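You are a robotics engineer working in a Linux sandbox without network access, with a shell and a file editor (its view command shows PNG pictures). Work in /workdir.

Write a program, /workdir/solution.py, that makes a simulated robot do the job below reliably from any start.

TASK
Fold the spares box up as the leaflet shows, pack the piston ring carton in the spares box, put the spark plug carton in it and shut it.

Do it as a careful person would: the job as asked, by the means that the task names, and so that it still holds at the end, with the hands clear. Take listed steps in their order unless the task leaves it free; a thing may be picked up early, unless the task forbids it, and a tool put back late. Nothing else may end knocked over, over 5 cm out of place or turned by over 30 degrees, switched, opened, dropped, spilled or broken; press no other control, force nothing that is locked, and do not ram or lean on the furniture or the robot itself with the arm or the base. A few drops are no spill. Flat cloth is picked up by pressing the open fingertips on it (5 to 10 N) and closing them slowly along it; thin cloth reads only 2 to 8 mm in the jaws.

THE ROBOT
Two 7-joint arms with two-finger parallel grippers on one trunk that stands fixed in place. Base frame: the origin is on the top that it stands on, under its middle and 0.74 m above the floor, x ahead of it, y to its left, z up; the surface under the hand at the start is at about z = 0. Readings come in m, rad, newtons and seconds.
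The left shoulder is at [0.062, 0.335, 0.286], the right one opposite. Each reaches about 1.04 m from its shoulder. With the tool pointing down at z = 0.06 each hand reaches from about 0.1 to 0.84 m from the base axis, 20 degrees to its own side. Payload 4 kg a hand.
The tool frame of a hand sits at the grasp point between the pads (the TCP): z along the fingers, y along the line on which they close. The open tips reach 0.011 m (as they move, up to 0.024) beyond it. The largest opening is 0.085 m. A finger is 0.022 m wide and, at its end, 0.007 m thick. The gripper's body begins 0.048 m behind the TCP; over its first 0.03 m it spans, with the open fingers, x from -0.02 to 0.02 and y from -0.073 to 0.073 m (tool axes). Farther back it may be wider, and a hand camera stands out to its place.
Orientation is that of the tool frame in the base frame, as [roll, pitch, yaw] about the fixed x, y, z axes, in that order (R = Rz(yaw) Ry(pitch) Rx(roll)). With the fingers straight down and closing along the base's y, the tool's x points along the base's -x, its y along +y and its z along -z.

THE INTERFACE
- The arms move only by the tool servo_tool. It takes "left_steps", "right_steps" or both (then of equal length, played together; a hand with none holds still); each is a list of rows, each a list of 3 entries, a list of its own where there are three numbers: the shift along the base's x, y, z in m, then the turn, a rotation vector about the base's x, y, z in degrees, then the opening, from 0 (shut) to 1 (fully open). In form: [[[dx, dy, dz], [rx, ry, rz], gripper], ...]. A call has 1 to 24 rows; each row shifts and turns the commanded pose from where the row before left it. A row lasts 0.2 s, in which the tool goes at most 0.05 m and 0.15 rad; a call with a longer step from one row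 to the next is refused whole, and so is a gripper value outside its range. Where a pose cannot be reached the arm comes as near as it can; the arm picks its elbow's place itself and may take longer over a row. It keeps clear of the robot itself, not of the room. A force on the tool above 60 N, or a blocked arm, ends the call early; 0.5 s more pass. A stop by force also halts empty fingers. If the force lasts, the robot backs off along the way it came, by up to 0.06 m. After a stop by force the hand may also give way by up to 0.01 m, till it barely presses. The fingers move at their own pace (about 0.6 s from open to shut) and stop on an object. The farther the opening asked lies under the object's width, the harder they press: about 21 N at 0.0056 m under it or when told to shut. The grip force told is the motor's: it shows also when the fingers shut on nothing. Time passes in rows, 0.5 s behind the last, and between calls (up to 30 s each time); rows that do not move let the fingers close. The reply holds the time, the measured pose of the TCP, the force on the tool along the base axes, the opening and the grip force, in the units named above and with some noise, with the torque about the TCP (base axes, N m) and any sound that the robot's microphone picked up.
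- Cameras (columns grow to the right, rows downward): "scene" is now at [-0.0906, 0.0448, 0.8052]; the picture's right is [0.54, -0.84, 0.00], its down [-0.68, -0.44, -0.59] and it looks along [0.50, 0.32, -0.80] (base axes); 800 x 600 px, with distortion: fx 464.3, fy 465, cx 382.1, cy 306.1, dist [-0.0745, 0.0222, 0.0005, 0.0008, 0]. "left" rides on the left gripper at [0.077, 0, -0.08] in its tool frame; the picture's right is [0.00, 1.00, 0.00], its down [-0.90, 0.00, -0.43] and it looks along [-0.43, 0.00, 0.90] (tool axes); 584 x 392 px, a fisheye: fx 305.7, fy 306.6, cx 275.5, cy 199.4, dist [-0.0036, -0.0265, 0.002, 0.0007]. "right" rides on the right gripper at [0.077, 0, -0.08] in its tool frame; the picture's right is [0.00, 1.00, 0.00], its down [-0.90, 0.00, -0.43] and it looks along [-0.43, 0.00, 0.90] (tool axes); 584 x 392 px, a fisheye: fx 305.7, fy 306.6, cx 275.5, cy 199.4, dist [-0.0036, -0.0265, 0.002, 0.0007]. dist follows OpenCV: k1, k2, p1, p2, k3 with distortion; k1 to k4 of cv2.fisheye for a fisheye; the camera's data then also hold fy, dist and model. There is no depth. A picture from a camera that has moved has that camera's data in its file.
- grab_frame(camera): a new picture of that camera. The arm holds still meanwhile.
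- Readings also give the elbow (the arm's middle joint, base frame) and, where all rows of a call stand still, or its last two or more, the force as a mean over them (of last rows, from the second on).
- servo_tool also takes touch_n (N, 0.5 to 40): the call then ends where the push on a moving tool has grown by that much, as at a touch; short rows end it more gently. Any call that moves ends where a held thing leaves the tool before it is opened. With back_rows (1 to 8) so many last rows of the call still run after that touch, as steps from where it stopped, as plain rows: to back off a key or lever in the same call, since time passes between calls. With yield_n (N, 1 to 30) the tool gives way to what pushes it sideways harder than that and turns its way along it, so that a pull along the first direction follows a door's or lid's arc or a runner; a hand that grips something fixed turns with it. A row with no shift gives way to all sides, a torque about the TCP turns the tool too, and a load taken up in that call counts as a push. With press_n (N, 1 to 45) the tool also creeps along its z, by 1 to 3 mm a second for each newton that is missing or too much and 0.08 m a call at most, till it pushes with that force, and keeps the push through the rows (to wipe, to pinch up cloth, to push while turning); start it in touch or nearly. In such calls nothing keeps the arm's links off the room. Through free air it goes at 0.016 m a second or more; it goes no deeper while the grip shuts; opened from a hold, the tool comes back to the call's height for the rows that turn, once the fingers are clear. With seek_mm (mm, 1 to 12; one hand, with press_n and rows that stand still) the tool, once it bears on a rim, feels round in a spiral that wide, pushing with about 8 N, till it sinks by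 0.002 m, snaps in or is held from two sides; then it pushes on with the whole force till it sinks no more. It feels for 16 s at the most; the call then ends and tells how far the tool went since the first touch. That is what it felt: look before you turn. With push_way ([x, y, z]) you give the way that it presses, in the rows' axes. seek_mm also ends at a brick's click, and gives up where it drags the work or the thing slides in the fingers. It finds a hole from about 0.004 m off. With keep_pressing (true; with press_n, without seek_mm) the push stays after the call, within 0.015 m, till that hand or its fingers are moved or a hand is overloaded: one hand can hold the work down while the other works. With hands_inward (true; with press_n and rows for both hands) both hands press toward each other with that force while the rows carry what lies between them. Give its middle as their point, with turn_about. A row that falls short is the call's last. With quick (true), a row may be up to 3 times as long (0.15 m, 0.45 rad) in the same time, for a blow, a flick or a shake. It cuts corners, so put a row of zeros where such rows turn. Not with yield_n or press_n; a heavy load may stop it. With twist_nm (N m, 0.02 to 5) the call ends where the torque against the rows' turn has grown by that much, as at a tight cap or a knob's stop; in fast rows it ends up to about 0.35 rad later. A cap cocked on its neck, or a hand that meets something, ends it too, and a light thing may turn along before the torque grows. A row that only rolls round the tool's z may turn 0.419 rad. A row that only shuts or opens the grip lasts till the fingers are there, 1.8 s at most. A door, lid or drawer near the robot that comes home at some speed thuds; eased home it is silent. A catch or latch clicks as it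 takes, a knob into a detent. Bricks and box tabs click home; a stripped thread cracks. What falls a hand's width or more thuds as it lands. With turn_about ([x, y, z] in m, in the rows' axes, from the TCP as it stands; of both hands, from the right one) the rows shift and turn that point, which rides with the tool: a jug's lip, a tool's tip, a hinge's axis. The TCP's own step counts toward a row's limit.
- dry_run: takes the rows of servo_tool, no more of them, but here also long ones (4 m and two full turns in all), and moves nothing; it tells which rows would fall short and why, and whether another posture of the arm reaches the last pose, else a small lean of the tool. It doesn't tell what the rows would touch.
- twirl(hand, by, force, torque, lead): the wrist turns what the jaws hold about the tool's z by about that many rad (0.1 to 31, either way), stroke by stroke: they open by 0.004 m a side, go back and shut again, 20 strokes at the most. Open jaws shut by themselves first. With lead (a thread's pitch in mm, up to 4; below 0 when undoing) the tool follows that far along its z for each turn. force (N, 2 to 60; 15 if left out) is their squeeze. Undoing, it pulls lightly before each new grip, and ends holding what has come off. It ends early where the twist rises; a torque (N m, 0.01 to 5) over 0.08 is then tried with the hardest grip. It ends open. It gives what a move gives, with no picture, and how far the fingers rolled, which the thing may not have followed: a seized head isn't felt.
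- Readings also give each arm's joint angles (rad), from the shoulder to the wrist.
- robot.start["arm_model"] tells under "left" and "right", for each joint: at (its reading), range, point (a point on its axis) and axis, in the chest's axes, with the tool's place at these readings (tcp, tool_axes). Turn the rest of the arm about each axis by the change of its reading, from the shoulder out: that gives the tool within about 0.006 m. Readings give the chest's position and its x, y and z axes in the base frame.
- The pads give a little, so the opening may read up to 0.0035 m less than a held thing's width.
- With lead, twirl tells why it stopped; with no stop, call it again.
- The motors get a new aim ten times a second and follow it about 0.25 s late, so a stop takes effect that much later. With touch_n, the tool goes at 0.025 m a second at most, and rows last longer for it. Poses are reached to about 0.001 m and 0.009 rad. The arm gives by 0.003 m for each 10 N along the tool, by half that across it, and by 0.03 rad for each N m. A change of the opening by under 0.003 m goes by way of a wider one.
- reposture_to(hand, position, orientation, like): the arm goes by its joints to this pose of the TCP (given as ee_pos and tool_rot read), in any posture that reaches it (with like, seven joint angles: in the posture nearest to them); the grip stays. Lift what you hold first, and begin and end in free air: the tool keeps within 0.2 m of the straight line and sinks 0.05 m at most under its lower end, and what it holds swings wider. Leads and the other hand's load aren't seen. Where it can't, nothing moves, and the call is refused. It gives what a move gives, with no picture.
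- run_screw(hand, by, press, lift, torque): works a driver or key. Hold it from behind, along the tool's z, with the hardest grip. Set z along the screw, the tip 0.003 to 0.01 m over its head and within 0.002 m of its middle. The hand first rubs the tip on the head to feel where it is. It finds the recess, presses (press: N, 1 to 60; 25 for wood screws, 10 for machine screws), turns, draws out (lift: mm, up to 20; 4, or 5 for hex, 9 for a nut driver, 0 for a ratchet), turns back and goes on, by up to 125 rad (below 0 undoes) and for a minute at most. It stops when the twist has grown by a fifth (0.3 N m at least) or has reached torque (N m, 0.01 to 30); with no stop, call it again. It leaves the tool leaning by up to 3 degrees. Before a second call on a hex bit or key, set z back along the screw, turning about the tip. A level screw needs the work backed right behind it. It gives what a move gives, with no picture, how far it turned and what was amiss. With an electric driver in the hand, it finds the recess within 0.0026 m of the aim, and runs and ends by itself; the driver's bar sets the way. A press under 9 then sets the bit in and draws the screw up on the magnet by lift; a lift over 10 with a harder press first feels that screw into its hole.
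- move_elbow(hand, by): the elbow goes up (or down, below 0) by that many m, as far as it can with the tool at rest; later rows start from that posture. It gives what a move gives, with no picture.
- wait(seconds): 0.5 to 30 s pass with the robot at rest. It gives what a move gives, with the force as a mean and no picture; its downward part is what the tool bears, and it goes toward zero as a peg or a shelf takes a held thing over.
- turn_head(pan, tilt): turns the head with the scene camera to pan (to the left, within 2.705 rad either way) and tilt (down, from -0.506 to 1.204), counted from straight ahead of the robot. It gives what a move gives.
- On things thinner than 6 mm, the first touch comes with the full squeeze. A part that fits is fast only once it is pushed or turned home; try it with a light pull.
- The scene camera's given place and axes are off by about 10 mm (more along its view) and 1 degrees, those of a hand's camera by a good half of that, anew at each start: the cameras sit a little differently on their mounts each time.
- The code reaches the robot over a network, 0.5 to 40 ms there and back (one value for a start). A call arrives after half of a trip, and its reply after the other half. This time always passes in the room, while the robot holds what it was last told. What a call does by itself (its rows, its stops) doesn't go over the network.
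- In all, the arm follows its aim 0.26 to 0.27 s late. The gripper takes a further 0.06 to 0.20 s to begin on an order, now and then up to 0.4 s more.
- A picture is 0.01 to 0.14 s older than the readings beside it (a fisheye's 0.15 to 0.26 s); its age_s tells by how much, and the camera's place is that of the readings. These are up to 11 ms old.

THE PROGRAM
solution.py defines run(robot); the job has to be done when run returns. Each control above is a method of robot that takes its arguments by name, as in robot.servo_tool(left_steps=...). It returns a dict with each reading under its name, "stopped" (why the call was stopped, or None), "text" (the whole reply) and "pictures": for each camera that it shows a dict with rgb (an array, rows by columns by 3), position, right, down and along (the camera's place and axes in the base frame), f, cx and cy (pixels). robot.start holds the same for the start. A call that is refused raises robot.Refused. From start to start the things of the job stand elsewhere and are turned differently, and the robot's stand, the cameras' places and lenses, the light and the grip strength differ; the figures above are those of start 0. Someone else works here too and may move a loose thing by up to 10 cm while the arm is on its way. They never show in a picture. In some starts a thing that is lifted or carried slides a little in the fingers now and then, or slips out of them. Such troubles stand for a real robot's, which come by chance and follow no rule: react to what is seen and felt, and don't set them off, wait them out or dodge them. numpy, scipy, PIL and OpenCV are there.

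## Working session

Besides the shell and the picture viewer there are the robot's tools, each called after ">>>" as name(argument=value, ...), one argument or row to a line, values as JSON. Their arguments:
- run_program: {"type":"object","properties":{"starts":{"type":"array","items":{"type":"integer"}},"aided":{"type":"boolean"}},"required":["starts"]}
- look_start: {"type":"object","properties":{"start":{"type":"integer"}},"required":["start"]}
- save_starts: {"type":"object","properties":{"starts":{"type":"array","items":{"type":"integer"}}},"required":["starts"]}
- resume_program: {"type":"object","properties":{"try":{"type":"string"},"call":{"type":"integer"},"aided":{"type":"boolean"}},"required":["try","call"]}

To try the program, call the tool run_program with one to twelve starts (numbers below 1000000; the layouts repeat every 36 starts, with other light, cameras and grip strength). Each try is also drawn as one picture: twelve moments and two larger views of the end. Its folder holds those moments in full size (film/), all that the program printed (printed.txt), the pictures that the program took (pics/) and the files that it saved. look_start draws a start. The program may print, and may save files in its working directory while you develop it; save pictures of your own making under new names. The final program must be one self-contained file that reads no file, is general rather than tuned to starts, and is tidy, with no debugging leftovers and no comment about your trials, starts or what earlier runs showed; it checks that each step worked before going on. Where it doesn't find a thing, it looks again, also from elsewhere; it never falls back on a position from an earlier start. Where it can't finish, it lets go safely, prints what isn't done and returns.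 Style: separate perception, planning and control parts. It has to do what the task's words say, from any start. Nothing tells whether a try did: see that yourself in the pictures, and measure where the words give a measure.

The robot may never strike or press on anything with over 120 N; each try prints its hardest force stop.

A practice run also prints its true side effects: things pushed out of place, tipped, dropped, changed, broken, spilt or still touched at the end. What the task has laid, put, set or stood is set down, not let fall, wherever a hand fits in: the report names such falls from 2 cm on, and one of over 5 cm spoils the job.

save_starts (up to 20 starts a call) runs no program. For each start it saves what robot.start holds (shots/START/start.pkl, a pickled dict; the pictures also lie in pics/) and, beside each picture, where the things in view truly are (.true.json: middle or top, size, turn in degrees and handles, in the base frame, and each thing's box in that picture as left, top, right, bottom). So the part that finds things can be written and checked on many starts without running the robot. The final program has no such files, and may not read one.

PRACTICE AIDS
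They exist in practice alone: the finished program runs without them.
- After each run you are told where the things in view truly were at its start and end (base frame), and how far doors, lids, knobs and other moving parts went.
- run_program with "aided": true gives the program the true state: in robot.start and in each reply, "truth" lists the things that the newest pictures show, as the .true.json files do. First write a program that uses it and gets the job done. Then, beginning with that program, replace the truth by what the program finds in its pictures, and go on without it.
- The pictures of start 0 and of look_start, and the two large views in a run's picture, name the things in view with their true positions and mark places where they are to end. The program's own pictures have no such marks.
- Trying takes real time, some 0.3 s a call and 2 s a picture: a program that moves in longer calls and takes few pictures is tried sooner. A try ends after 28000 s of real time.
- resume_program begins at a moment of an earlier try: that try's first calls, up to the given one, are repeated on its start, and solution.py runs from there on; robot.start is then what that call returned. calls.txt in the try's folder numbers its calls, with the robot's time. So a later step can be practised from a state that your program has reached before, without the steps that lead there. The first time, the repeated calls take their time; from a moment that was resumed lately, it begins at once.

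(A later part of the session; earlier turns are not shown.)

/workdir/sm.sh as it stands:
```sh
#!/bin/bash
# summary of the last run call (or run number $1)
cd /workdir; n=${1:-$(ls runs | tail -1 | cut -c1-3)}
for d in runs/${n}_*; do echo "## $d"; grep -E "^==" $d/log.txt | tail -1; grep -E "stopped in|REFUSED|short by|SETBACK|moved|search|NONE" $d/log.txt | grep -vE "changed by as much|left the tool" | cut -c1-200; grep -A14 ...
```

```bash
cd /workdir; ./sm.sh
```

```text
## runs/054_start10
== shutting the lid 860s fw=90 wt=81 iw=98 bw=88 lid=92 fl=88 fs=90 ffe=90 fbe=90 fwi=89 ns=89 nfe=90 nbe=90 nwi=90
## runs/054_start11
== shutting the lid 959s fw=90 wt=82 iw=98 bw=88 lid=92 fl=87 fs=90 ffe=90 fbe=89 fwi=88 ns=89 nfe=90 nbe=89 nwi=90
## runs/054_start12
== shutting the lid 931s fw=90 wt=81 iw=98 bw=88 lid=92 fl=87 fs=90 ffe=90 fbe=89 fwi=88 ns=89 nfe=90 nbe=89 nwi=91
## runs/054_start13
== shutting the lid 953s fw=90 wt=82 iw=98 bw=88 lid=92 fl=88 fs=90 ffe=90 fbe=89 fwi=89 ns=89 nfe=90 nbe=90 nwi=90
  SETBACK the piston ring carton did not come to rest as it should
## runs/054_start14
== shutting the lid 961s fw=90 wt=81 iw=98 bw=88 lid=92 fl=88 fs=89 ffe=90 fbe=89 fwi=90 ns=89 nfe=90 nbe=90 nwi=90
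  SETBACK the tabs did not click home
## runs/054_start15
== shutting the lid 891s fw=90 wt=81 iw=98 bw=87 lid=92 fl=88 fs=90 ffe=90 fbe=89 fwi=90 ns=89 nfe=90 nbe=90 nwi=91
   moved spark plug carton [0.624 0.113 0.011] [0.563 0.145 0.011] -33.0 tilt 0
  SETBACK the fingers missed the spark plug carton
## runs/054_start17
== shutting the lid 880s fw=90 wt=81 iw=98 bw=88 lid=93 fl=87 fs=90 ffe=90 fbe=89 fwi=88 ns=89 nfe=90 nbe=90 nwi=91
  SETBACK the piston ring carton did not come to rest as it should
## runs/054_start18
== shutting the lid 868s fw=90 wt=81 iw=98 bw=88 lid=92 fl=88 fs=90 ffe=90 fbe=89 fwi=90 ns=89 nfe=90 nbe=90 nwi=90
## runs/054_start19
== shutting the lid 877s fw=90 wt=81 iw=98 bw=87 lid=91 fl=88 fs=90 ffe=90 fbe=89 fwi=89 ns=89 nfe=90 nbe=89 nwi=91
## runs/054_start20
== shutting the lid 813s fw=90 wt=81 iw=98 bw=88 lid=93 fl=87 fs=90 ffe=90 fbe=89 fwi=90 ns=90 nfe=90 nbe=89 nwi=91
   moved piston ring carton [0.528 0.243 0.012] [0.532 0.24  0.012] 135.0 tilt 0
   moved spark plug carton [0.485 0.199 0.014] [0.488 0.196 0.014] -46.0 tilt 0
## runs/054_start21
== the front wall 756s fw=13 wt=46 iw=45 fs=86 ffe=89 fbe=88 ns=86 nfe=87 nbe=86
  SETBACK the tabs did not click home
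  SEE 1 searchsearch err(-0.6,-1.1,-0.4d) ag0.76 fw=41/50(0.66) wt=74/54(0.69) iw=2/52(0.56)
  SETBACK the tabs did not click home
  SEE 1 searchsearch err(0.1,-0.5,-0.3d) ag0.89 fw=15/14(0.88) wt=39/54(0.88) iw=72/52(0.88)
  SETBACK the tabs did not click home
  SETBACK the tabs did not click home
FAILED the front wall Traceback (most recent call last):
    raise Unfinished(f"{name} would not stay folded")
core.Unfinished: the front wall would not stay folded
## runs/054_start8
== shutting the lid 920s fw=90 wt=81 iw=98 bw=88 lid=92 fl=87 fs=89 ffe=90 fbe=89 fwi=90 ns=89 nfe=90 nbe=90 nwi=92
  SETBACK the spark plug carton slipped out of the fingers
```

```bash
cd /workdir && ls && wc -l src/*.py && ls runs | tail -30
```

```text
__pycache__
build.sh
cam.py
core.py
dev.py
dr.sh
drop_test.py
ed.py
exp_front.py
harness.py
kin.py
lay.py
lg.sh
log.sh
mont.py
mounts.pkl
pics
runs
shots
show.sh
sm.sh
solution.py
src
src_045
st.py
start0
t1.py
t10.py
t2.py
t3.py
t4.py
t5.py
t6.py
t7.py
t8.py
t9.py
truth.py
v
vt.py
  112 src/a_head.py
   99 src/b_model.py
  346 src/c_perc.py
  218 src/d_control.py
  174 src/e_plan.py
  395 src/f_skills.py
  126 src/f_watch.py
  107 src/g_job.py
 1577 total
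047_start9
048_start16
048_start22
048_start3
048_start30
048_start9
049_start0
049_start1
049_start2
049_start3
049_start5
049_start6
049_start7
049_start9
050_start0
051_start0
052_start0
053_start4
054_start10
054_start11
054_start12
054_start13
054_start14
054_start15
054_start17
054_start18
054_start19
054_start20
054_start21
054_start8
```

```bash
cd /workdir && cat src/f_skills.py
```

```text
# ============================================================================= the hands' work

class Folder:
    """The folding moves.  Each one works on the box as it was last seen."""

    def __init__(self, arms, watch):
        self.arms = arms
        self.watch = watch

    @property
    def frame(self):
        return self.watch.box.frame

    def fly(self, hand, point, R, opening=0.0):
        self.watch.fly(hand, tip_pose(self.frame, point, R, opening))

    def hold_down(self, hand, spot, R, newtons):
        self.fly(hand, (*spot, 0.075), R)
        self.arms.lower(hand, tip_pose(self.frame, (*spot, 0.015 - tip_corners(R)[:, 2].min()), R))
        self.arms.press(hand, newtons)

    def meet_edge(self, hand, edge, outward, R, newtons):
        """Slide a fingertip over the table till it bears on a cut edge.

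        Returns the pose for a given place of its leading corner, where that corner is now, and
        how far the arm gives under the load.
        """
        arms, frame = self.arms, self.frame
        corners = tip_corners(R)
        corner = corners[corners @ outward < (corners @ outward).min() + 0.001].mean(axis=0)

        def pose(point):
            return tip_pose(frame, point - corner, R)

        def felt():
            return frame.local(arms.tip(hand)) + corner

        edge, way = vec(edge[0], edge[1], 0), frame.R @ outward
        arms.move(hand, [pose(edge + outward * 0.006 + UP * 0.006)], step=0.02)
        arms.move(hand, [pose(edge + outward * 0.006 - UP * 0.0007)], step=0.004, rest=2)
        overhanging = felt()[2] < -0.0002
        if overhanging:                         # beyond the table's edge: slide in just over it
            arms.shift(hand, UP * (0.0003 - felt()[2]), rest=2)
            arms.shift(hand, -way * 0.007, step=0.003, rest=1)
            arms.shift(hand, -way * 0.004 - UP * 0.001, step=0.003, rest=2)
        else:
            arms.shift(hand, -way * 0.011 - UP * max(0, felt()[2]), step=0.003, rest=2)
        for _ in range(3):
            load = arms.force(hand) @ way
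            if load > 0.85 * newtons:
                break
            sink = 0 if overhanging else np.clip(felt()[2] - 0.0002, 0, 0.001)
            arms.shift(hand, -way * min(0.005, (newtons - load) / 1600) - UP * sink, step=0.003, rest=2)
        if arms.force(hand) @ way < 0.6 * newtons:
            raise Setback("the finger did not meet the card's edge")
        return pose, felt(), (arms.measured(hand).p - arms.aim[hand].p) @ way

    def start_crease(self, hand, fold, R):
        """Lift a flat panel by its edge, far enough that a fingertip gets under it afterwards."""
        outward, length = heading(fold.outward), fold.length
        pose, edge, give = self.meet_edge(hand, vec(*fold.crease, 0) + outward * length, outward, R, 11)
        crease = (edge - outward * length) * (1, 1, 0)
        self.arms.move(hand, [pose(crease + outward * ((length - give) * np.cos(a) - 0.002 * np.sin(a))
                                   + UP * (length - give / 2) * np.sin(a))
                              for a in np.radians((3, 6, 9, 12, 15, 20, 25, 30, 35, 40))], rest=1)
        self.arms.move(hand, [pose(crease + outward * (length * out + 0.008) + UP * up)
                              for out, up in ((0.77, 0.62 * length), (1, 0.4 * length), (1, 0.003))], step=0.02)

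    def fold_panel(self, hand, fold, camera, lean_back=0):
        """Raise a panel, press it over, hold it there and let it spring back."""
        arms, outward, length = self.arms, heading(fold.outward), fold.length
        crease = vec(*fold.crease, CARD / 2)
        if self.watch.box.angles[fold.panel] < 20:
            self.start_crease(hand, fold, attitude(camera))

        def behind(angle):
            if angle <= 65:
                point = (crease + length * slope(outward, angle) - outward * 0.004
                         - UP * np.interp(angle, (10, 60), (0.007, 0.009)))
                return touch_pose(self.frame, point, attitude(camera), -outward)
            R = attitude(camera, fold.outward, np.interp(angle, (60, 130), (0, lean_back)))
            inward = slope(outward, angle + 90)
            point = crease + (length - 0.009) * slope(outward, angle) - inward * CARD / 2
            return touch_pose(self.frame, point, R, inward)

        start = touch_pose(self.frame, crease + outward * (length + 0.006) + UP * 0.002, attitude(camera), -outward)
        angles = [10, 15, 22, 30, 40, 50, 60, 75, *np.linspace(90, fold.overfold, 7)]
        arms.move(hand, [start] + [behind(angle) for angle in angles], rest=1)
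        if fold.sink:
            arms.shift(hand, -UP * fold.sink, step=0.002)
        arms.wait(fold.seconds)
        arms.move(hand, [behind(angle) for angle in np.linspace(fold.overfold, 0.45 * fold.overfold, 6)])

    def fold_far(self, fold):
        u = fold.crease[0]
        self.fly(LEFT, (u, fold.crease[1] + fold.length + 0.018, 0.06), attitude(90))
        self.hold_down(RIGHT, (u, -0.03), holding_attitude(self.frame, (u, -0.03), self.arms.reading["left_elbow"]), 25)
        self.watch.confirm()
        self.fold_panel(LEFT, fold, 90)

    def fold_near(self, fold):
        u = fold.crease[0]
        self.hold_down(LEFT, (u, -fold.crease[1] - 0.047), attitude(90, 90, 12), 30)
        self.fly(RIGHT, (u, fold.crease[1] - fold.length - 0.018, 0.06), attitude(90))
        self.watch.confirm()
        self.fold_panel(RIGHT, fold, 90, lean_back=25)

    def fold_flap(self):
        self.fly(LEFT, (-0.315, 0, 0.06), attitude(180))
        self.hold_down(RIGHT, (-0.16, 0), attitude(0, -30, 18), 28)
        self.watch.confirm()
        self.fold_panel(LEFT, LID_FLAP, 180)

    def draw(self, place):
        """Take the upright far side between the left fingers and slide the box to `place`."""
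        R = attitude(0)
        self.fly(LEFT, (0, SIDE, 0.075), R, 0.034)
        self.watch.confirm()
        self.arms.lower(LEFT, tip_pose(self.frame, (0, SIDE, 0.022), R, 0.034))
        start = tip_pose(self.frame, (0, SIDE, 0.022), R)
        self.arms.move(LEFT, [start], rest=4)
        if self.arms.measured(LEFT).opening < 0.001:
            raise Setback("the fingers shut beside the wall")
        end = tip_pose(place, (0, SIDE, 0.022), R)
        self.watch.expect(frame=place)
        self.arms.move(LEFT, [blend(start, end, k) for k in np.linspace(0, 1, 20)[1:]], step=0.01, rest=2)
        self.arms.move(LEFT, [tip_pose(place, (0, SIDE, z), R, 0.034) for z in (0.022, 0.022, 0.022, 0.075)])

    def fold_ear(self, hand, side, end, camera, pitch=0):
        """Sweep an ear inward, then pinch it against its side so that it stays square."""
        def jaws(u, inner, outer, height=0.014, lean=2):
            point = vec(0, side * SIDE, CARD / 2) + rot_x(-2 * side) @ (end * u, -side * (inner + outer) / 2, height)
            return tip_pose(self.frame, point, rot_x(-side * lean) @ attitude(camera, 0, pitch), abs(inner - outer))

        arms = self.arms
        self.watch.fly(hand, jaws(0.118, -0.05, -0.05, 0.07, 18))
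        arms.move(hand, [jaws(0.118, -0.042, -0.042, 0.011, 18)], step=0.02)
        arms.move(hand, [jaws(0.118, 0.007, 0.007, 0.008, 18), jaws(0.116, 0.022, 0.022, 0.008, 18),
                         jaws(0.105, 0.028, 0.028, 0.010, 12)], step=0.01, rest=1)
        arms.move(hand, [jaws(0.105, 0.027, -0.012)], rest=3)
        arms.move(hand, [jaws(0.085, 0.030, -0.010), jaws(0.06, 0.032, -0.006), jaws(0.036, 0.028, -0.002)],
                  step=0.01, rest=1)
        arms.move(hand, [jaws(0.036, 0.028 - 0.015 * k, -0.002 + 0.001 * k) for k in (0.25, 0.5, 0.75, 1)], rest=3)
        arms.move(hand, [jaws(0.036, 0.026, -0.002, height) for height in (0.014, 0.014, 0.07)], step=0.015, rest=1)

    def open_ears(self, side):
        return [end for end, name in ((-1, "back"), (1, "front")) if self.watch.box.angles[f"{side} {name} ear"] < 80]

    def fold_near_ears(self):
        self.hold_down(LEFT, (0, 0.043), attitude(90, 90, 18), 20)
        self.watch.confirm()
        for end in self.open_ears("near"):
            self.fold_ear(RIGHT, -1, end, 0, pitch=8 if end < 0 else 0)

    def fold_far_ears(self):
        self.fly(LEFT, (0, 0.15, 0.09), attitude(180, 90, 18))
        self.hold_down(RIGHT, (0, -0.01), attitude(0, -85, 10), 12)
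        self.watch.confirm()
        for end in self.open_ears("far"):
            self.fold_ear(LEFT, 1, end, 180)
        self.fly(LEFT, (0, 0.17, 0.09), attitude(150))

    def curl_front(self):
        """Lift the front strip by its end, twice, so that both its creases begin to give."""
        R, outward, edge = attitude(0), heading(0), front_point(0, 0)
        for newtons, walls, lag, sink in ((10, (1.5, 3, 4.5, 6, 8, 10, 12, 14, 16), 0.004, 0.0005),
                                          (8, (2, 4, 6, 8, 10, 12, 14, 17, 20, 23, 26, 29, 32, 35), 0.003, 0.005)):
            pose, met, give = self.meet_edge(RIGHT, edge, outward, R, newtons)
            self.arms.move(RIGHT, [pose(met + front_point(wall, min(2 * wall, 30 + wall)) - edge
                                        - vec(np.interp(wall, (7, 25), (give, lag)), 0, min(sink, wall / 1000)))
                                   for wall in walls], rest=1)
            half = 0.6 * walls[-1]
            self.arms.move(RIGHT, [pose(front_point(half, 2 * half) + (0.012, 0, 0.0005 - sink)),
                                   pose(vec(0.193, FRONT_LINE, 0.001 * walls[-1] - 0.005))], step=0.01)

    def front_jaws(self, point, opening, pitch=0, frame=None):
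        """The right hand astride the front wall, with the pad of its inner finger at `point`."""
        R = rot_y(pitch) @ attitude(90, -90, 8)
        return tip_pose(frame or self.frame, np.asarray(point) + R[:, 1] * opening / 2, R, opening)

    def fold_front(self):
        angles = self.watch.box.angles
        self.hold_down(LEFT, (-0.04, FRONT_LINE), attitude(170, 155, 16), 22)
        self.fly(RIGHT, (0.2, FRONT_LINE, 0.05), attitude(0))
        self.watch.confirm()
        if angles["front wall"] + angles["wall top"] < 25:
            self.curl_front()
        self.roll_front()
        self.click_tabs()

    def roll_front(self):
        """Raise the front wall, roll the inner wall over the ears and pinch it home."""
        arms, v = self.arms, FRONT_LINE

        def behind(wall, bend, opening, pitch):
            point = front_point(wall, bend, 0.036) + CARD / 2 * slope(heading(0), wall + bend - 90)
            if wall + bend < 90:
                point[0] = front_point(wall, bend)[0]
            return self.front_jaws(point + rot_y(pitch) @ (FINGER_END, 0, 0) - (0.002, 0, 0), opening, pitch)

        # The jaws stay shut while they push sideways, as a single fingertip would curl under.
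        arms.move(RIGHT, [self.front_jaws((0.202, v, 0.02), 0), self.front_jaws((0.175, v, 0.026), 0)], step=0.02)
        arms.move(RIGHT, [behind(*stage) for stage in (
            (20, 40, 0, 0), (30, 55, 0, 0), (40, 62, 0, 0), (55, 70, 0, 5), (70, 72, 0, 8),
            (80, 78, 0, 5), (88, 84, 0, 3))], step=0.008, rest=1)
        arms.move(RIGHT, [behind(88, 84, opening, 3) for opening in np.linspace(0.004, 0.048, 12)]
                  + [behind(88, 88, 0.048, 10)], rest=2)
        arms.move(RIGHT, [self.front_jaws((u, v, z), opening, pitch) for u, z, opening, pitch in (
            (0.036, 0.045, 0.04, 8), (0.036, 0.035, 0.038, 5), (0.036, 0.025, 0.038, 3),
            (0.037, 0.015, 0.038, 0), (0.038, 0.008, 0.037, 0))], step=0.008, rest=1)
        for u, z, opening in ((0.046, 0.008, 0.028), (0.056, 0.008, 0.018), (0.068, 0.008, 0), (0.068, 0.003, 0)):
            arms.move(RIGHT, [self.front_jaws((u, v, z), opening)], step=0.008, rest=4)
        arms.move(RIGHT, [self.front_jaws((0.053, v, 0.006), 0.03)], rest=3)
        arms.shift(RIGHT, UP * 0.068)

    def click_tabs(self):
        """Press on the top of the front wall till both its tabs are heard to go into their slots."""
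        for v in (FRONT_LINE, -0.047, 0.047):
            self.arms.move(RIGHT, [self.front_jaws((0.066, v, RIM + z), 0) for z in (0.02, 0.008)], rest=3)
            self.arms.move(RIGHT, [self.front_jaws((0.066, v, RIM - 0.006), 0)], step=0.003, rest=2)
            self.arms.shift(RIGHT, UP * 0.03)
            if self.arms.clicks >= 2:
                return
        raise Setback("the tabs did not click home")

    def swing_back_wall(self):
        """Break the back wall's crease by swinging the lid up by its far wing."""
        crease, level = vec(BACK, 0, CARD / 2), rot_y(-20) @ attitude(180)

        def on_wing(angle, opening=0.0, clear=0.0):
            point = vec(-0.196, LID_SIDE, 0.017) - level[:, 2] * clear
            return tip_pose(self.frame, crease + rot_y(angle) @ (point - crease), rot_y(angle) @ level, opening)

        arms = self.arms
        self.watch.fly(LEFT, on_wing(0, 0.034, 0.05))
        self.hold_down(RIGHT, (0.03, -0.015), attitude(0, -10, 25), 20)
        self.watch.confirm()
        arms.move(LEFT, [on_wing(0, 0.034)], step=0.02)
        arms.move(LEFT, [on_wing(0)], rest=4)
        if arms.measured(LEFT).opening < 0.001:
            raise Setback("the fingers shut beside the wing")
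        arms.move(LEFT, [on_wing(angle) for angle in (2, 5, *range(10, 56, 5), 55, 55, 48, 41, 34, 27)])
        arms.set_opening(LEFT, 0.026)
        arms.move(LEFT, [on_wing(27, 0.026, 0.05)])

    def raise_lid(self):
        """Stand the back wall up from behind and crease the lid forward on it."""
        R = attitude(180, 172, 35)

        def behind(wall, lid):
            """Wedge the finger under the lid's end, then bring it down toward the back wall."""
            if wall + lid < 55:
                point = lid_point(wall, lid, LID) + 0.02 * slope(heading(0), -55)
            else:
                point = lid_point(wall, lid, np.interp(wall + lid, (55, 75), (LID - 0.02, 0.075)))
            return touch_pose(self.frame, (point[0], 0, max(point[2], 0.021)), R, heading(0))

        arms, start = self.arms, touch_pose(self.frame, (-0.28, 0, 0.021), R, heading(0))
        if self.watch.box.angles["back wall"] < 10:
            self.swing_back_wall()
            self.watch.expect(angles={"back wall": 17})
            self.watch.fly(LEFT, start)
        else:
            self.watch.fly(LEFT, start)
            self.hold_down(RIGHT, (0.03, -0.015), attitude(0, -10, 25), 20)
        arms.move(LEFT, [behind(wall, 0) for wall in range(10, 91, 5)]
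                  + [behind(90, lid) for lid in (5, 10, 15, 20, 24)], step=0.02)
        arms.wait(8)
        arms.move(LEFT, [behind(wall, 10) for wall in (90, 80, 70, 60, 50, 42, 35)], step=0.03)
        arms.shift(LEFT, self.frame.R @ (-0.04, 0, 0))

    def shut_lid(self):
        """The left jaws bring the lid over and back the box; the right finger tucks the flap in."""
        arms, frame = self.arms, self.frame
        astride, on_rim, tucking, back = attitude(90, 172, 33), attitude(0, -10, 25), attitude(0, -55, 9), heading(180)

        def on_lid(wall, lid, along=0.12, opening=0.0):
            finger = tip_corners(astride, (opening / 2, opening / 2 + FINGER_END))
            corner = leading(finger, slope(back, wall + lid + 90))
            return tip_pose(frame, lid_point(wall, lid, along) - corner, astride, opening)

        def on_flap(angle):
            u, _, z = lid_point(90, 65, LID, 0) + FLAP * slope(back, 155 + angle)
            return touch_pose(frame, (u + 0.0005, 0, max(RIM + 0.0025, z - 0.011)), tucking, back)

        def lower(drop):
            arms.move(LEFT, [ajar._replace(p=ajar.p - UP * drop)], step=0.004, rest=2)
            if norm(arms.force(LEFT)) > 15:
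                raise Setback("the lid is blocked")

        self.watch.fly(LEFT, on_lid(25, 10))
        self.watch.fly(RIGHT, touch_pose(frame, (0.061, -0.012, 0.07), on_rim, back))
        arms.move(RIGHT, [touch_pose(frame, (0.061, -0.012, RIM - 0.0025), on_rim, back)], step=0.005, rest=2)
        if arms.force(RIGHT)[2] < 3:
            raise Setback("the finger did not find the front wall")
        arms.move(LEFT, [on_lid(*angles) for angles in ((40, 10), (55, 15), (70, 15), (85, 15))], step=0.02)
        arms.move(LEFT, [on_lid(90, *stage) for stage in (
            (20, 0.118, 0), (30, 0.11, 0.02), (40, 0.095, 0.05), (47, 0.08, FULL_OPENING))], step=0.01, rest=2)
        arms.move(RIGHT, [touch_pose(frame, (0.075, -0.012, 0.06), on_rim, back),
                          touch_pose(frame, (0.11, 0, 0.07), tucking, back)])
        arms.move(LEFT, [on_lid(90, lid, 0.076, FULL_OPENING) for lid in (53, 59, 65)], step=0.01, rest=1)
        ajar = arms.aim[LEFT]
        arms.move(RIGHT, [on_flap(angle) for angle in (50, 60, 70, 80, 90, 97, 103)], step=0.005, rest=2)
        lower(0.008)
        lower(0.016)
        arms.move(RIGHT, [touch_pose(frame, point, tucking, back) for point in ((0.09, 0, 0.062), (0.13, 0, 0.1))],
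                  step=0.015)
        lower(0.032)
        arms.wait(8)
        arms.shift(LEFT, frame.R @ (-0.003, 0, 0.01), step=0.003)
        arms.shift(LEFT, frame.R @ (-0.03, 0, 0.06), step=0.02)


class Carrier:
    """Picks cartons up and sets them down with the left hand."""

    def __init__(self, arms, watch):
        self.arms = arms
        self.watch = watch

    def holds(self, carton):
        return abs(self.arms.measured(LEFT).opening - carton.size[1]) < 0.007

    def slide(self, carton, place, goal):
        """Put the shut fingers on a carton and draw it out of a tight corner."""
        arms, way = self.arms, goal.origin - place.origin
        R = attitude(azimuth_of(carton_grip(carton, place, 0, 0).R[:, 0]), azimuth_of(way), 12)
        level = Frame(place.origin, 0)
        self.watch.fly(LEFT, touch_pose(level, UP * 0.09, R, -UP))
        if arms.move(LEFT, [touch_pose(level, UP * 0.012, R, -UP)], step=0.005, touch=3):
            arms.shift(LEFT, -UP * 0.002, rest=1)
            arms.shift(LEFT, way + unit(way) * 0.003, step=0.004, rest=1)
            self.watch.cartons[carton] = goal
        arms.shift(LEFT, -R[:, 2] * 0.06, step=0.02)

    def pick(self, carton):
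        watch, arms, opening = self.watch, self.arms, carton.size[1] + 2 * FINGER_ROOM
        place = watch.hover_over(carton)
        goal = roomy_place(carton, watch.box, watch.cartons)
        if goal is not place:
            self.slide(carton, place, goal)
            place = watch.hover_over(carton)
        watch.fly(LEFT, carton_grip(carton, place, 0.06, opening))
        if arms.move(LEFT, [carton_grip(carton, place, floor_under(place, watch.box), opening)],
                     step=0.005, rest=1, touch=6):
            arms.shift(LEFT, UP * 0.002)
        arms.set_opening(LEFT, carton.size[1] - 0.012)
        if not self.holds(carton):
            raise Setback(f"the fingers missed the {carton.name}")
        return place

    def bring(self, carton, place, hang):
        """Carry the carton to above `place`, no higher than the box and the other carton ask."""
        margin = 0.023 + hang
        clearance = clearance_over(self.watch.box, least=0.017 + margin, most=RIM + margin, margin=margin)
        above = carton_grip(carton, place, 0.032, self.arms.aim[LEFT].opening)
        self.arms.fly(LEFT, raised(above, clearance), clearance)
        if not self.holds(carton):
            raise Setback(f"the {carton.name} slipped out of the fingers")

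    def set_down(self, carton, place, hang):
        arms = self.arms
        resting = carton_grip(carton, place, floor_under(place, self.watch.box), arms.aim[LEFT].opening)
        arms.move(LEFT, [resting._replace(p=resting.p - UP * 0.006)], step=0.005, touch=4)
        if not self.holds(carton) or arms.measured(LEFT).p[2] > resting.p[2] + 0.014 + hang:
            raise Setback(f"the {carton.name} did not come to rest as it should")
        arms.set_opening(LEFT, carton.size[1] + 0.008)
        arms.shift(LEFT, UP * 0.065, step=0.02)
        self.watch.cartons[carton] = place

    def carry(self, carton, place, check):
        """Move the carton to `place`; if that goes wrong while it is held, put it back."""
        source = self.pick(carton)
        hang = source.origin[2]                 # one that was leaning hangs lower in the fingers
        try:
            self.bring(carton, place, hang)
            check()
            self.set_down(carton, place, hang)
        except Setback:
            if self.holds(carton):
                self.bring(carton, source, hang)
                self.set_down(carton, source, hang)
            raise
        if hang > 0.01:
            raise Setback(f"the {carton.name} was stood on its edge and has yet to be laid flat")

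    def park(self, carton):
        watch = self.watch
        clutter = clutter_in(watch.look_over_table(), PARKING)
        self.carry(carton, parking_place(carton, watch.box, watch.cartons, clutter), lambda: None)

    def pack(self, carton):
        self.carry(carton, self.watch.box.frame.moved(*carton.berth), self.watch.confirm)
```

```bash
cd /workdir && cp core.py solution.py && cat src/a_head.py src/b_model.py src/d_control.py
```

```text
"""Fold the spares box up from its flat blank, pack the two cartons in it and shut it.

Lengths are in metres, angles in degrees.  The box has a frame of its own: u points from the lid
to the front wall, v to the left of u, z up.  The "far" parts lie at +v, the "near" ones at -v.
"""
import re
from collections import namedtuple
from contextlib import suppress
from functools import partial
from itertools import product, takewhile

import cv2
import numpy as np
from scipy.spatial.transform import Rotation

# ============================================================================= geometry

UP = np.array([0.0, 0.0, 1.0])
LEFT, RIGHT = "left", "right"


class Setback(Exception):
    """A step did not go as planned; it may be tried again after a new look."""


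class Unfinished(Exception):
    """The job cannot be brought to its end."""


def vec(*values):
    return np.array(values, float)


def norm(v):
    return float(np.linalg.norm(v))


def unit(vectors):
    return vectors / (np.linalg.norm(vectors, axis=-1, keepdims=True) + 1e-12)


def dot(a, b):
    return (a * b).sum(axis=-1)


def turned(axis, angle):
    return cv2.Rodrigues(np.radians(angle) * np.asarray(axis, float))[0]


def rot_x(angle):
    return turned((1, 0, 0), angle)


def rot_y(angle):
    return turned((0, 1, 0), angle)


def rot_z(angle):
    return turned(UP, angle)


def heading(azimuth):
    return vec(np.cos(np.radians(azimuth)), np.sin(np.radians(azimuth)), 0)


def azimuth_of(v):
    return float(np.degrees(np.arctan2(v[1], v[0])))


def wrap(angle, period=360):
    return (angle + period / 2) % period - period / 2


def slope(way, angle):
    """The level direction `way`, raised by `angle`."""
    return way * np.cos(np.radians(angle)) + UP * np.sin(np.radians(angle))


class Frame:
    """A place and heading on the table."""

    def __init__(self, xy, yaw):
        self.origin = vec(xy[0], xy[1], 0)
        self.yaw = float(yaw)
        self.R = rot_z(yaw)

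    def world(self, points):
        return self.origin + np.asarray(points, float) @ self.R.T

    def local(self, points):
        return (np.asarray(points, float) - self.origin) @ self.R

    def moved(self, du=0.0, dv=0.0, turn=0.0):
        return Frame(self.world((du, dv, 0)), self.yaw + turn)

    def near(self, other, distance, angle):
        return norm(self.origin - other.origin) < distance and abs(wrap(self.yaw - other.yaw)) < angle


def footprint(place, length, width):
    return place.world([(a * length / 2, b * width / 2, 0) for a, b in ((1, 1), (-1, 1), (-1, -1), (1, -1))])


def gap_between(a, b):
    """The room between two convex outlines on the table; below zero where they overlap."""
    a, b = np.asarray(a)[:, :2], np.asarray(b)[:, :2]
    edges = np.vstack([np.roll(a, 1, axis=0) - a, np.roll(b, 1, axis=0) - b])
    normals = unit(edges[:, ::-1] * (1, -1))
    on_a, on_b = a @ normals.T, b @ normals.T
    return float(np.maximum(on_a.min(0) - on_b.max(0), on_b.min(0) - on_a.max(0)).max())


# ============================================================================= the things of the job

CARD = 0.003                                    # thickness; the creases lie half-way up
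FRONT, BACK, SIDE = 0.0715, -0.0716, 0.0865     # where the walls' creases lie
WALL, WALL_TOP, INNER_WALL, LID, FLAP, WING = 0.051, 0.0069, 0.0493, 0.1332, 0.0433, 0.0435
LID_SIDE = 0.082
RIM = 0.054                                     # height of the folded walls

Panel = namedtuple("Panel", "parent crease outward outline")
Carton = namedtuple("Carton", "name size tint berth")


def draw_blank():
    """The die-cut blank: each panel with its parent, a point of its crease and its outline."""
    def panel(parent, crease, outward, outline):
        corners = np.array(outline, float) / 1000
        if cv2.contourArea(corners.astype(np.float32), oriented=True) < 0:
            corners = corners[::-1]
        return Panel(parent, vec(*crease, CARD / 2), heading(outward), corners)

    def both_sides(half):
        return half + [(u, -v) for u, v in reversed(half)]

    panels = {
        "base": panel(None, (0, 0), 0, both_sides([(-71.6, 86.5), (71.5, 86.5)])),
        "front wall": panel("base", (FRONT, 0), 0, both_sides([(71.5, 88), (122.5, 88)])),
        "wall top": panel("front wall", (0.1225, 0), 0, both_sides([(122.5, 82), (129.4, 82)])),
        "inner wall": panel("wall top", (0.1294, 0), 0, both_sides(
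            [(129.4, 82), (178.7, 82), (178.7, 63), (181.5, 63), (181.5, 30), (178.7, 30)])),
        "back wall": panel("base", (BACK, 0), 180, both_sides([(-71.6, 86.8), (-122.5, 86.8)])),
        "lid": panel("back wall", (-0.1225, 0), 180, both_sides([(-122.5, 82), (-255.7, 82)])),
        "flap": panel("lid", (-0.2557, 0), 180, both_sides([(-255.7, 77.5), (-299, 66)])),
    }
    for side, s in (("far", 1), ("near", -1)):
        panels[f"{side} side"] = panel(
            "base", (0, s * SIDE), s * 90,
            [(-68.3, s * 86.5), (68.3, s * 86.5), (68.3, s * 137.5), (-68.3, s * 137.5)])
        for end, f in (("front", 1), ("back", -1)):
            ear = [(68.3, 89.8), (127.6 + f, 89.8), (127.6 + f, 124.4), (109.4, 135.5), (68.3, 135.5)]
            panels[f"{side} {end} ear"] = panel(
                f"{side} side", (f * 0.0683, 0), 90 - 90 * f, [(f * u, s * v) for u, v in ear])
        wing = [(-125, 82), (-132, 94.5), (-146, 108.6), (-174, 125.5), (-231, 125.5), (-248.5, 82)]
        panels[f"{side} wing"] = panel("lid", (0, s * LID_SIDE), s * 90, [(u, s * v) for u, v in wing])
    return panels


PANELS = draw_blank()
CARTONS = (Carton("piston ring carton", (0.070, 0.050, 0.018), (-1, 0, 1), (-0.004, 0.024)),
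           Carton("spark plug carton", (0.088, 0.024, 0.022), (0, 1, -1), (-0.004, -0.037)))


def leading_panels(names):
    """Those of the panels that do not hang on another one of them."""
    return [name for name in names if PANELS[name].parent not in names]


class Box:
    """Where the box lies and how far each of its panels is folded."""

    def __init__(self, frame, angles=None):
        self.frame = frame
        self.angles = dict.fromkeys(PANELS, 0.0) if angles is None else dict(angles)

    def changed(self, frame=None, angles=()):
        return Box(frame or self.frame, {**self.angles, **dict(angles)})

    def placements(self):
        """For each panel the turn and shift that take it from the drawing into the base frame."""
        placed = {}
        for name, panel in PANELS.items():
            if panel.parent is None:
                placed[name] = self.frame.R, self.frame.origin
                continue
            R, t = placed[panel.parent]
            fold = turned(np.cross(panel.outward, UP), self.angles[name])
            placed[name] = R @ fold, t + R @ (panel.crease - fold @ panel.crease)
        return placed

    def polygons(self):
        return [np.insert(PANELS[name].outline, 2, CARD, axis=1) @ R.T + t
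                for name, (R, t) in self.placements().items()]

    def walls(self):
        """The panels that stand up from the table."""
        return [polygon for polygon in self.polygons() if polygon[:, 2].max() > 0.012]

    def rim_points(self):
        """Points all along the outlines of the panels."""
        return np.vstack([corners + share * (np.roll(corners, 1, axis=0) - corners)
                          for corners in self.polygons() for share in (0, 0.25, 0.5, 0.75)])

    def height(self):
        return float(self.rim_points()[:, 2].max())


def carton_outline(carton, place, margin=0.0):
    return footprint(place, carton.size[0] + 2 * margin, carton.size[1] + 2 * margin)


# ============================================================================= control

Pose = namedtuple("Pose", "p R opening")        # of a TCP in the base frame; the opening in metres

FULL_OPENING = 0.085
FINGER_WIDTH, FINGER_END = 0.022, 0.007
TOOL_DOWN = np.diag([-1.0, 1.0, -1.0])
SHOULDERS = {LEFT: vec(0.062, 0.335, 0.286), RIGHT: vec(0.062, -0.335, 0.286)}
UPPER_ARM, FOREARM, WRIST_TO_TCP = 0.421, 0.314, 0.31


def tip_reach(opening):
    """How far the fingertips stand out beyond the TCP."""
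    return float(np.interp(opening / FULL_OPENING, (0.25, 0.5, 0.75, 0.9, 1),
                           (0.0239, 0.022, 0.018, 0.0142, 0.0108)))


def attitude(camera, toward=0, lean=0):
    """Fingers down, the camera's side at azimuth `camera`, the hand leaning toward an azimuth."""
    return rot_z(toward) @ rot_y(lean) @ rot_z(camera + 180 - toward) @ TOOL_DOWN


def tip_pose(frame, point, R, opening=0.0):
    """The middle between the fingertips at `point`; point and attitude are given in `frame`."""
    R = frame.R @ R
    return Pose(frame.world(point) - R[:, 2] * tip_reach(opening), R, opening)


def tip_corners(R, across=(-FINGER_END, FINGER_END)):
    return np.array([R @ (x, y, 0) for x in (-FINGER_WIDTH / 2, FINGER_WIDTH / 2) for y in across])


def leading(corners, way):
    """The corner, or the middle of the edge, that comes first along `way`."""
    ahead = corners @ way
    weights = np.exp((ahead - ahead.max()) / 0.0015)
    point = weights @ corners / weights.sum()
    return point + way * (ahead.max() - point @ way)


def touch_pose(frame, point, R, way):
    """Shut fingers that meet `point` with whatever corner comes first along `way`."""
    return tip_pose(frame, np.asarray(point) - leading(tip_corners(R), way), R)


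def raised(pose, clearance):
    """The pose, lifted if need be till its fingertips are as high as `clearance` asks there."""
    tip = pose.p + pose.R[:, 2] * tip_reach(pose.opening)
    return pose._replace(p=pose.p + UP * max(0, clearance(tip) - tip[2]))


def wrist_of(pose):
    return pose.p - WRIST_TO_TCP * pose.R[:, 2]


def wrist_distance(hand, pose):
    return norm(wrist_of(pose) - SHOULDERS[hand])


def upper_arm_rise(hand, pose):
    """The slope of the upper arm when the elbow stands as high as it can."""
    reach = wrist_of(pose) - SHOULDERS[hand]
    spread = (UPPER_ARM ** 2 + reach @ reach - FOREARM ** 2) / (2 * UPPER_ARM * norm(reach))
    return float(np.degrees(np.arcsin(reach[2] / norm(reach)) + np.arccos(min(spread, 1))))


def upright_posture(hand, pose):
    """Joint angles near those that reach `pose` with the elbow over the line from shoulder to wrist."""
    reach, mirror = wrist_of(pose) - SHOULDERS[hand], -1 if hand == LEFT else 1
    outward, rise = azimuth_of(reach), upper_arm_rise(hand, pose)
    bend = np.degrees(np.arccos(min(1, (reach @ reach - UPPER_ARM ** 2 - FOREARM ** 2) / (2 * UPPER_ARM * FOREARM))))
    twist = wrap(azimuth_of(pose.R[:, 0]) - outward)
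    return np.radians([mirror * outward, 90 - rise, 0, bend, 0, 90 + rise - bend, mirror * twist])


def blend(start, end, share):
    turn = Rotation.from_matrix(end.R @ start.R.T).as_rotvec()
    return Pose(start.p + (end.p - start.p) * share,
                Rotation.from_rotvec(turn * share).as_matrix() @ start.R,
                start.opening + (end.opening - start.opening) * share)


class Arms:
    """Moves the hands along paths of poses and keeps what they last felt and heard."""

    def __init__(self, robot):
        self.robot = robot
        self.reading = robot.start
        self.clicks = 0
        self.aim = {hand: self.measured(hand) for hand in SHOULDERS}

    def measured(self, hand):
        return Pose(np.array(self.reading[f"{hand}_ee_pos"], float),
                    Rotation.from_euler("xyz", self.reading[f"{hand}_tool_rot"]).as_matrix(),
                    min(FULL_OPENING, max(0.0, self.reading[f"{hand}_width"])))

    def tip(self, hand):
        pose = self.measured(hand)
        return pose.p + pose.R[:, 2] * tip_reach(pose.opening)

    def force(self, hand):
        return np.array(self.reading.get(f"{hand}_mean force", self.reading[f"{hand}_force"]), float)

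    def wait(self, seconds):
        self._take(self.robot.wait(seconds=seconds))

    def straighten(self, hand):
        """Stand the elbow up again; as the hand turns, it wanders toward the other arm."""
        if abs(self.reading[f"{hand}_joint angles"][2]) < 0.25:
            return
        pose = self.aim[hand]
        with suppress(self.robot.Refused):
            self._take(self.robot.reposture_to(
                hand=hand, position=pose.p.tolist(), orientation=Rotation.from_matrix(pose.R).as_euler("xyz").tolist(),
                like=upright_posture(hand, pose).tolist()))
            self.aim[hand] = self.measured(hand)._replace(opening=pose.opening)

    def _take(self, reading):
        self.reading = reading
        for heard in re.findall(r"heard:(.*)", reading["text"]):
            self.clicks += heard.count("click")

    def _rows(self, hand, path, step):
        rows, last = [], self.aim[hand]
        for pose in path:
            turn = Rotation.from_matrix(pose.R @ last.R.T).magnitude()
            count = max(1, int(np.ceil(max(norm(pose.p - last.p) / step, turn / 0.13) - 1e-6)))
            rows += [blend(last, pose, (k + 1) / count) for k in range(count)]
            last = pose
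        return rows

    def move(self, hand, path, step=0.04, rest=0, touch=None):
        """Follow `path` at `step` a row, then keep still for `rest` rows.

        With `touch` (N) the move ends at a contact, and tells whether there was one.
        """
        rows = self._rows(hand, path, step) + [path[-1]] * rest
        while rows:
            part, steps, last = rows[:24], [], self.aim[hand]
            for pose in part:
                turn = Rotation.from_matrix(pose.R @ last.R.T).as_rotvec(degrees=True)
                steps.append([(pose.p - last.p).tolist(), turn.tolist(),
                              float(np.clip(pose.opening / FULL_OPENING, 0, 1))])
                last = pose
            options = {"touch_n": touch} if touch else {}
            self._take(self.robot.servo_tool(**{f"{hand}_steps": steps}, **options))
            text, here = self.reading["text"], self.measured(hand)
            if not self.reading["stopped"] and "short by" not in text:
                self.aim[hand], rows = last, rows[24:]
                continue
            row = re.search(r"stopped in row (\d+)", text)
            done = min(int(row.group(1)), len(part)) if row else len(part)
            self.aim[hand] = here._replace(opening=part[done - 1].opening)
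            if "left the tool" in text:
                rows = self._rows(hand, rows[done:], step)
            elif touch and "now lies on the row" in text:
                return True
            else:
                raise Setback(f"the {hand} hand was stopped or fell short")
        return False

    def shift(self, hand, by, **options):
        return self.move(hand, [self.aim[hand]._replace(p=self.aim[hand].p + by)], **options)

    def set_opening(self, hand, opening, rest=3):
        self.move(hand, [self.aim[hand]._replace(opening=opening)], rest=rest)

    def _swing(self, hand, start, end):
        """Poses from `start` to `end` that never turn the camera's side through the shoulder."""
        def split(pose, near):
            axis = np.cross(-UP, pose.R[:, 2])
            lean = axis / (norm(axis) + 1e-12) * np.arctan2(norm(axis), -pose.R[2, 2])
            camera = azimuth_of((Rotation.from_rotvec(-lean).as_matrix() @ pose.R)[:, 0])
            free = azimuth_of(wrist_of(pose) - SHOULDERS[hand]) + near
            return lean, free + wrap(camera - free)

        twist = np.degrees(self.reading[f"{hand}_joint angles"][6])
        lean0, camera0 = split(start, -twist if hand == LEFT else twist)
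        lean1, camera1 = split(end, 0)
        count = int(max(norm(end.p - start.p) / 0.035, abs(camera1 - camera0) / 30)) + 1
        return [blend(start, end, k)._replace(
            R=Rotation.from_rotvec(lean0 + (lean1 - lean0) * k).as_matrix()
            @ attitude(camera0 + (camera1 - camera0) * k)) for k in np.linspace(0, 1, count + 1)]

    def fly(self, hand, pose, clearance):
        """Through free air: up, across with the tips above `clearance(place)`, and down to `pose`."""
        across = self._swing(hand, raised(self.aim[hand], clearance), raised(pose, clearance))
        self.move(hand, [raised(passing, clearance) for passing in across] + [pose], rest=2)
        # Each stop in free air tells something of the arm's steady offset from its aim.
        self.aim[hand] = pose._replace(p=pose.p + 0.4 * (self.measured(hand).p - pose.p))

    def lower(self, hand, pose):
        """Go down to `pose` slowly, feeling for anything that has come in the way."""
        if self.move(hand, [pose], step=0.005, rest=1, touch=6):
            raise Setback(f"something is in the {hand} hand's way")

    def withdraw(self):
        """Let go of the card and take both hands out of the work, the less loaded one first."""
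        for hand in sorted(SHOULDERS, key=lambda hand: norm(self.force(hand))):
            with suppress(Setback):
                if self.measured(hand).opening > self.aim[hand].opening + 0.001:
                    self.set_opening(hand, self.measured(hand).opening + 0.015)
                along = self.aim[hand].R[:, 2]
                self.shift(hand, along * min(0, self.tip(hand)[2] - 0.12) / -along[2], step=0.015)

    def press(self, hand, newtons):
        """From just above the flat card, bear straight down on it."""
        lowest = self.tip(hand)[2] + tip_corners(self.aim[hand].R)[:, 2].min()
        self.shift(hand, UP * (CARD - newtons / 4500 - lowest), step=0.005, rest=2)
        for _ in range(5):
            missing = UP * newtons - self.force(hand)
            if abs(missing[2]) < 3.5 and norm(missing[:2]) < 3.5:
                return
            self.shift(hand, -missing / (3000, 3000, 2200), step=0.005, rest=2)
        if self.force(hand)[2] < 0.6 * newtons:
            raise Setback("the box could not be held down")
```

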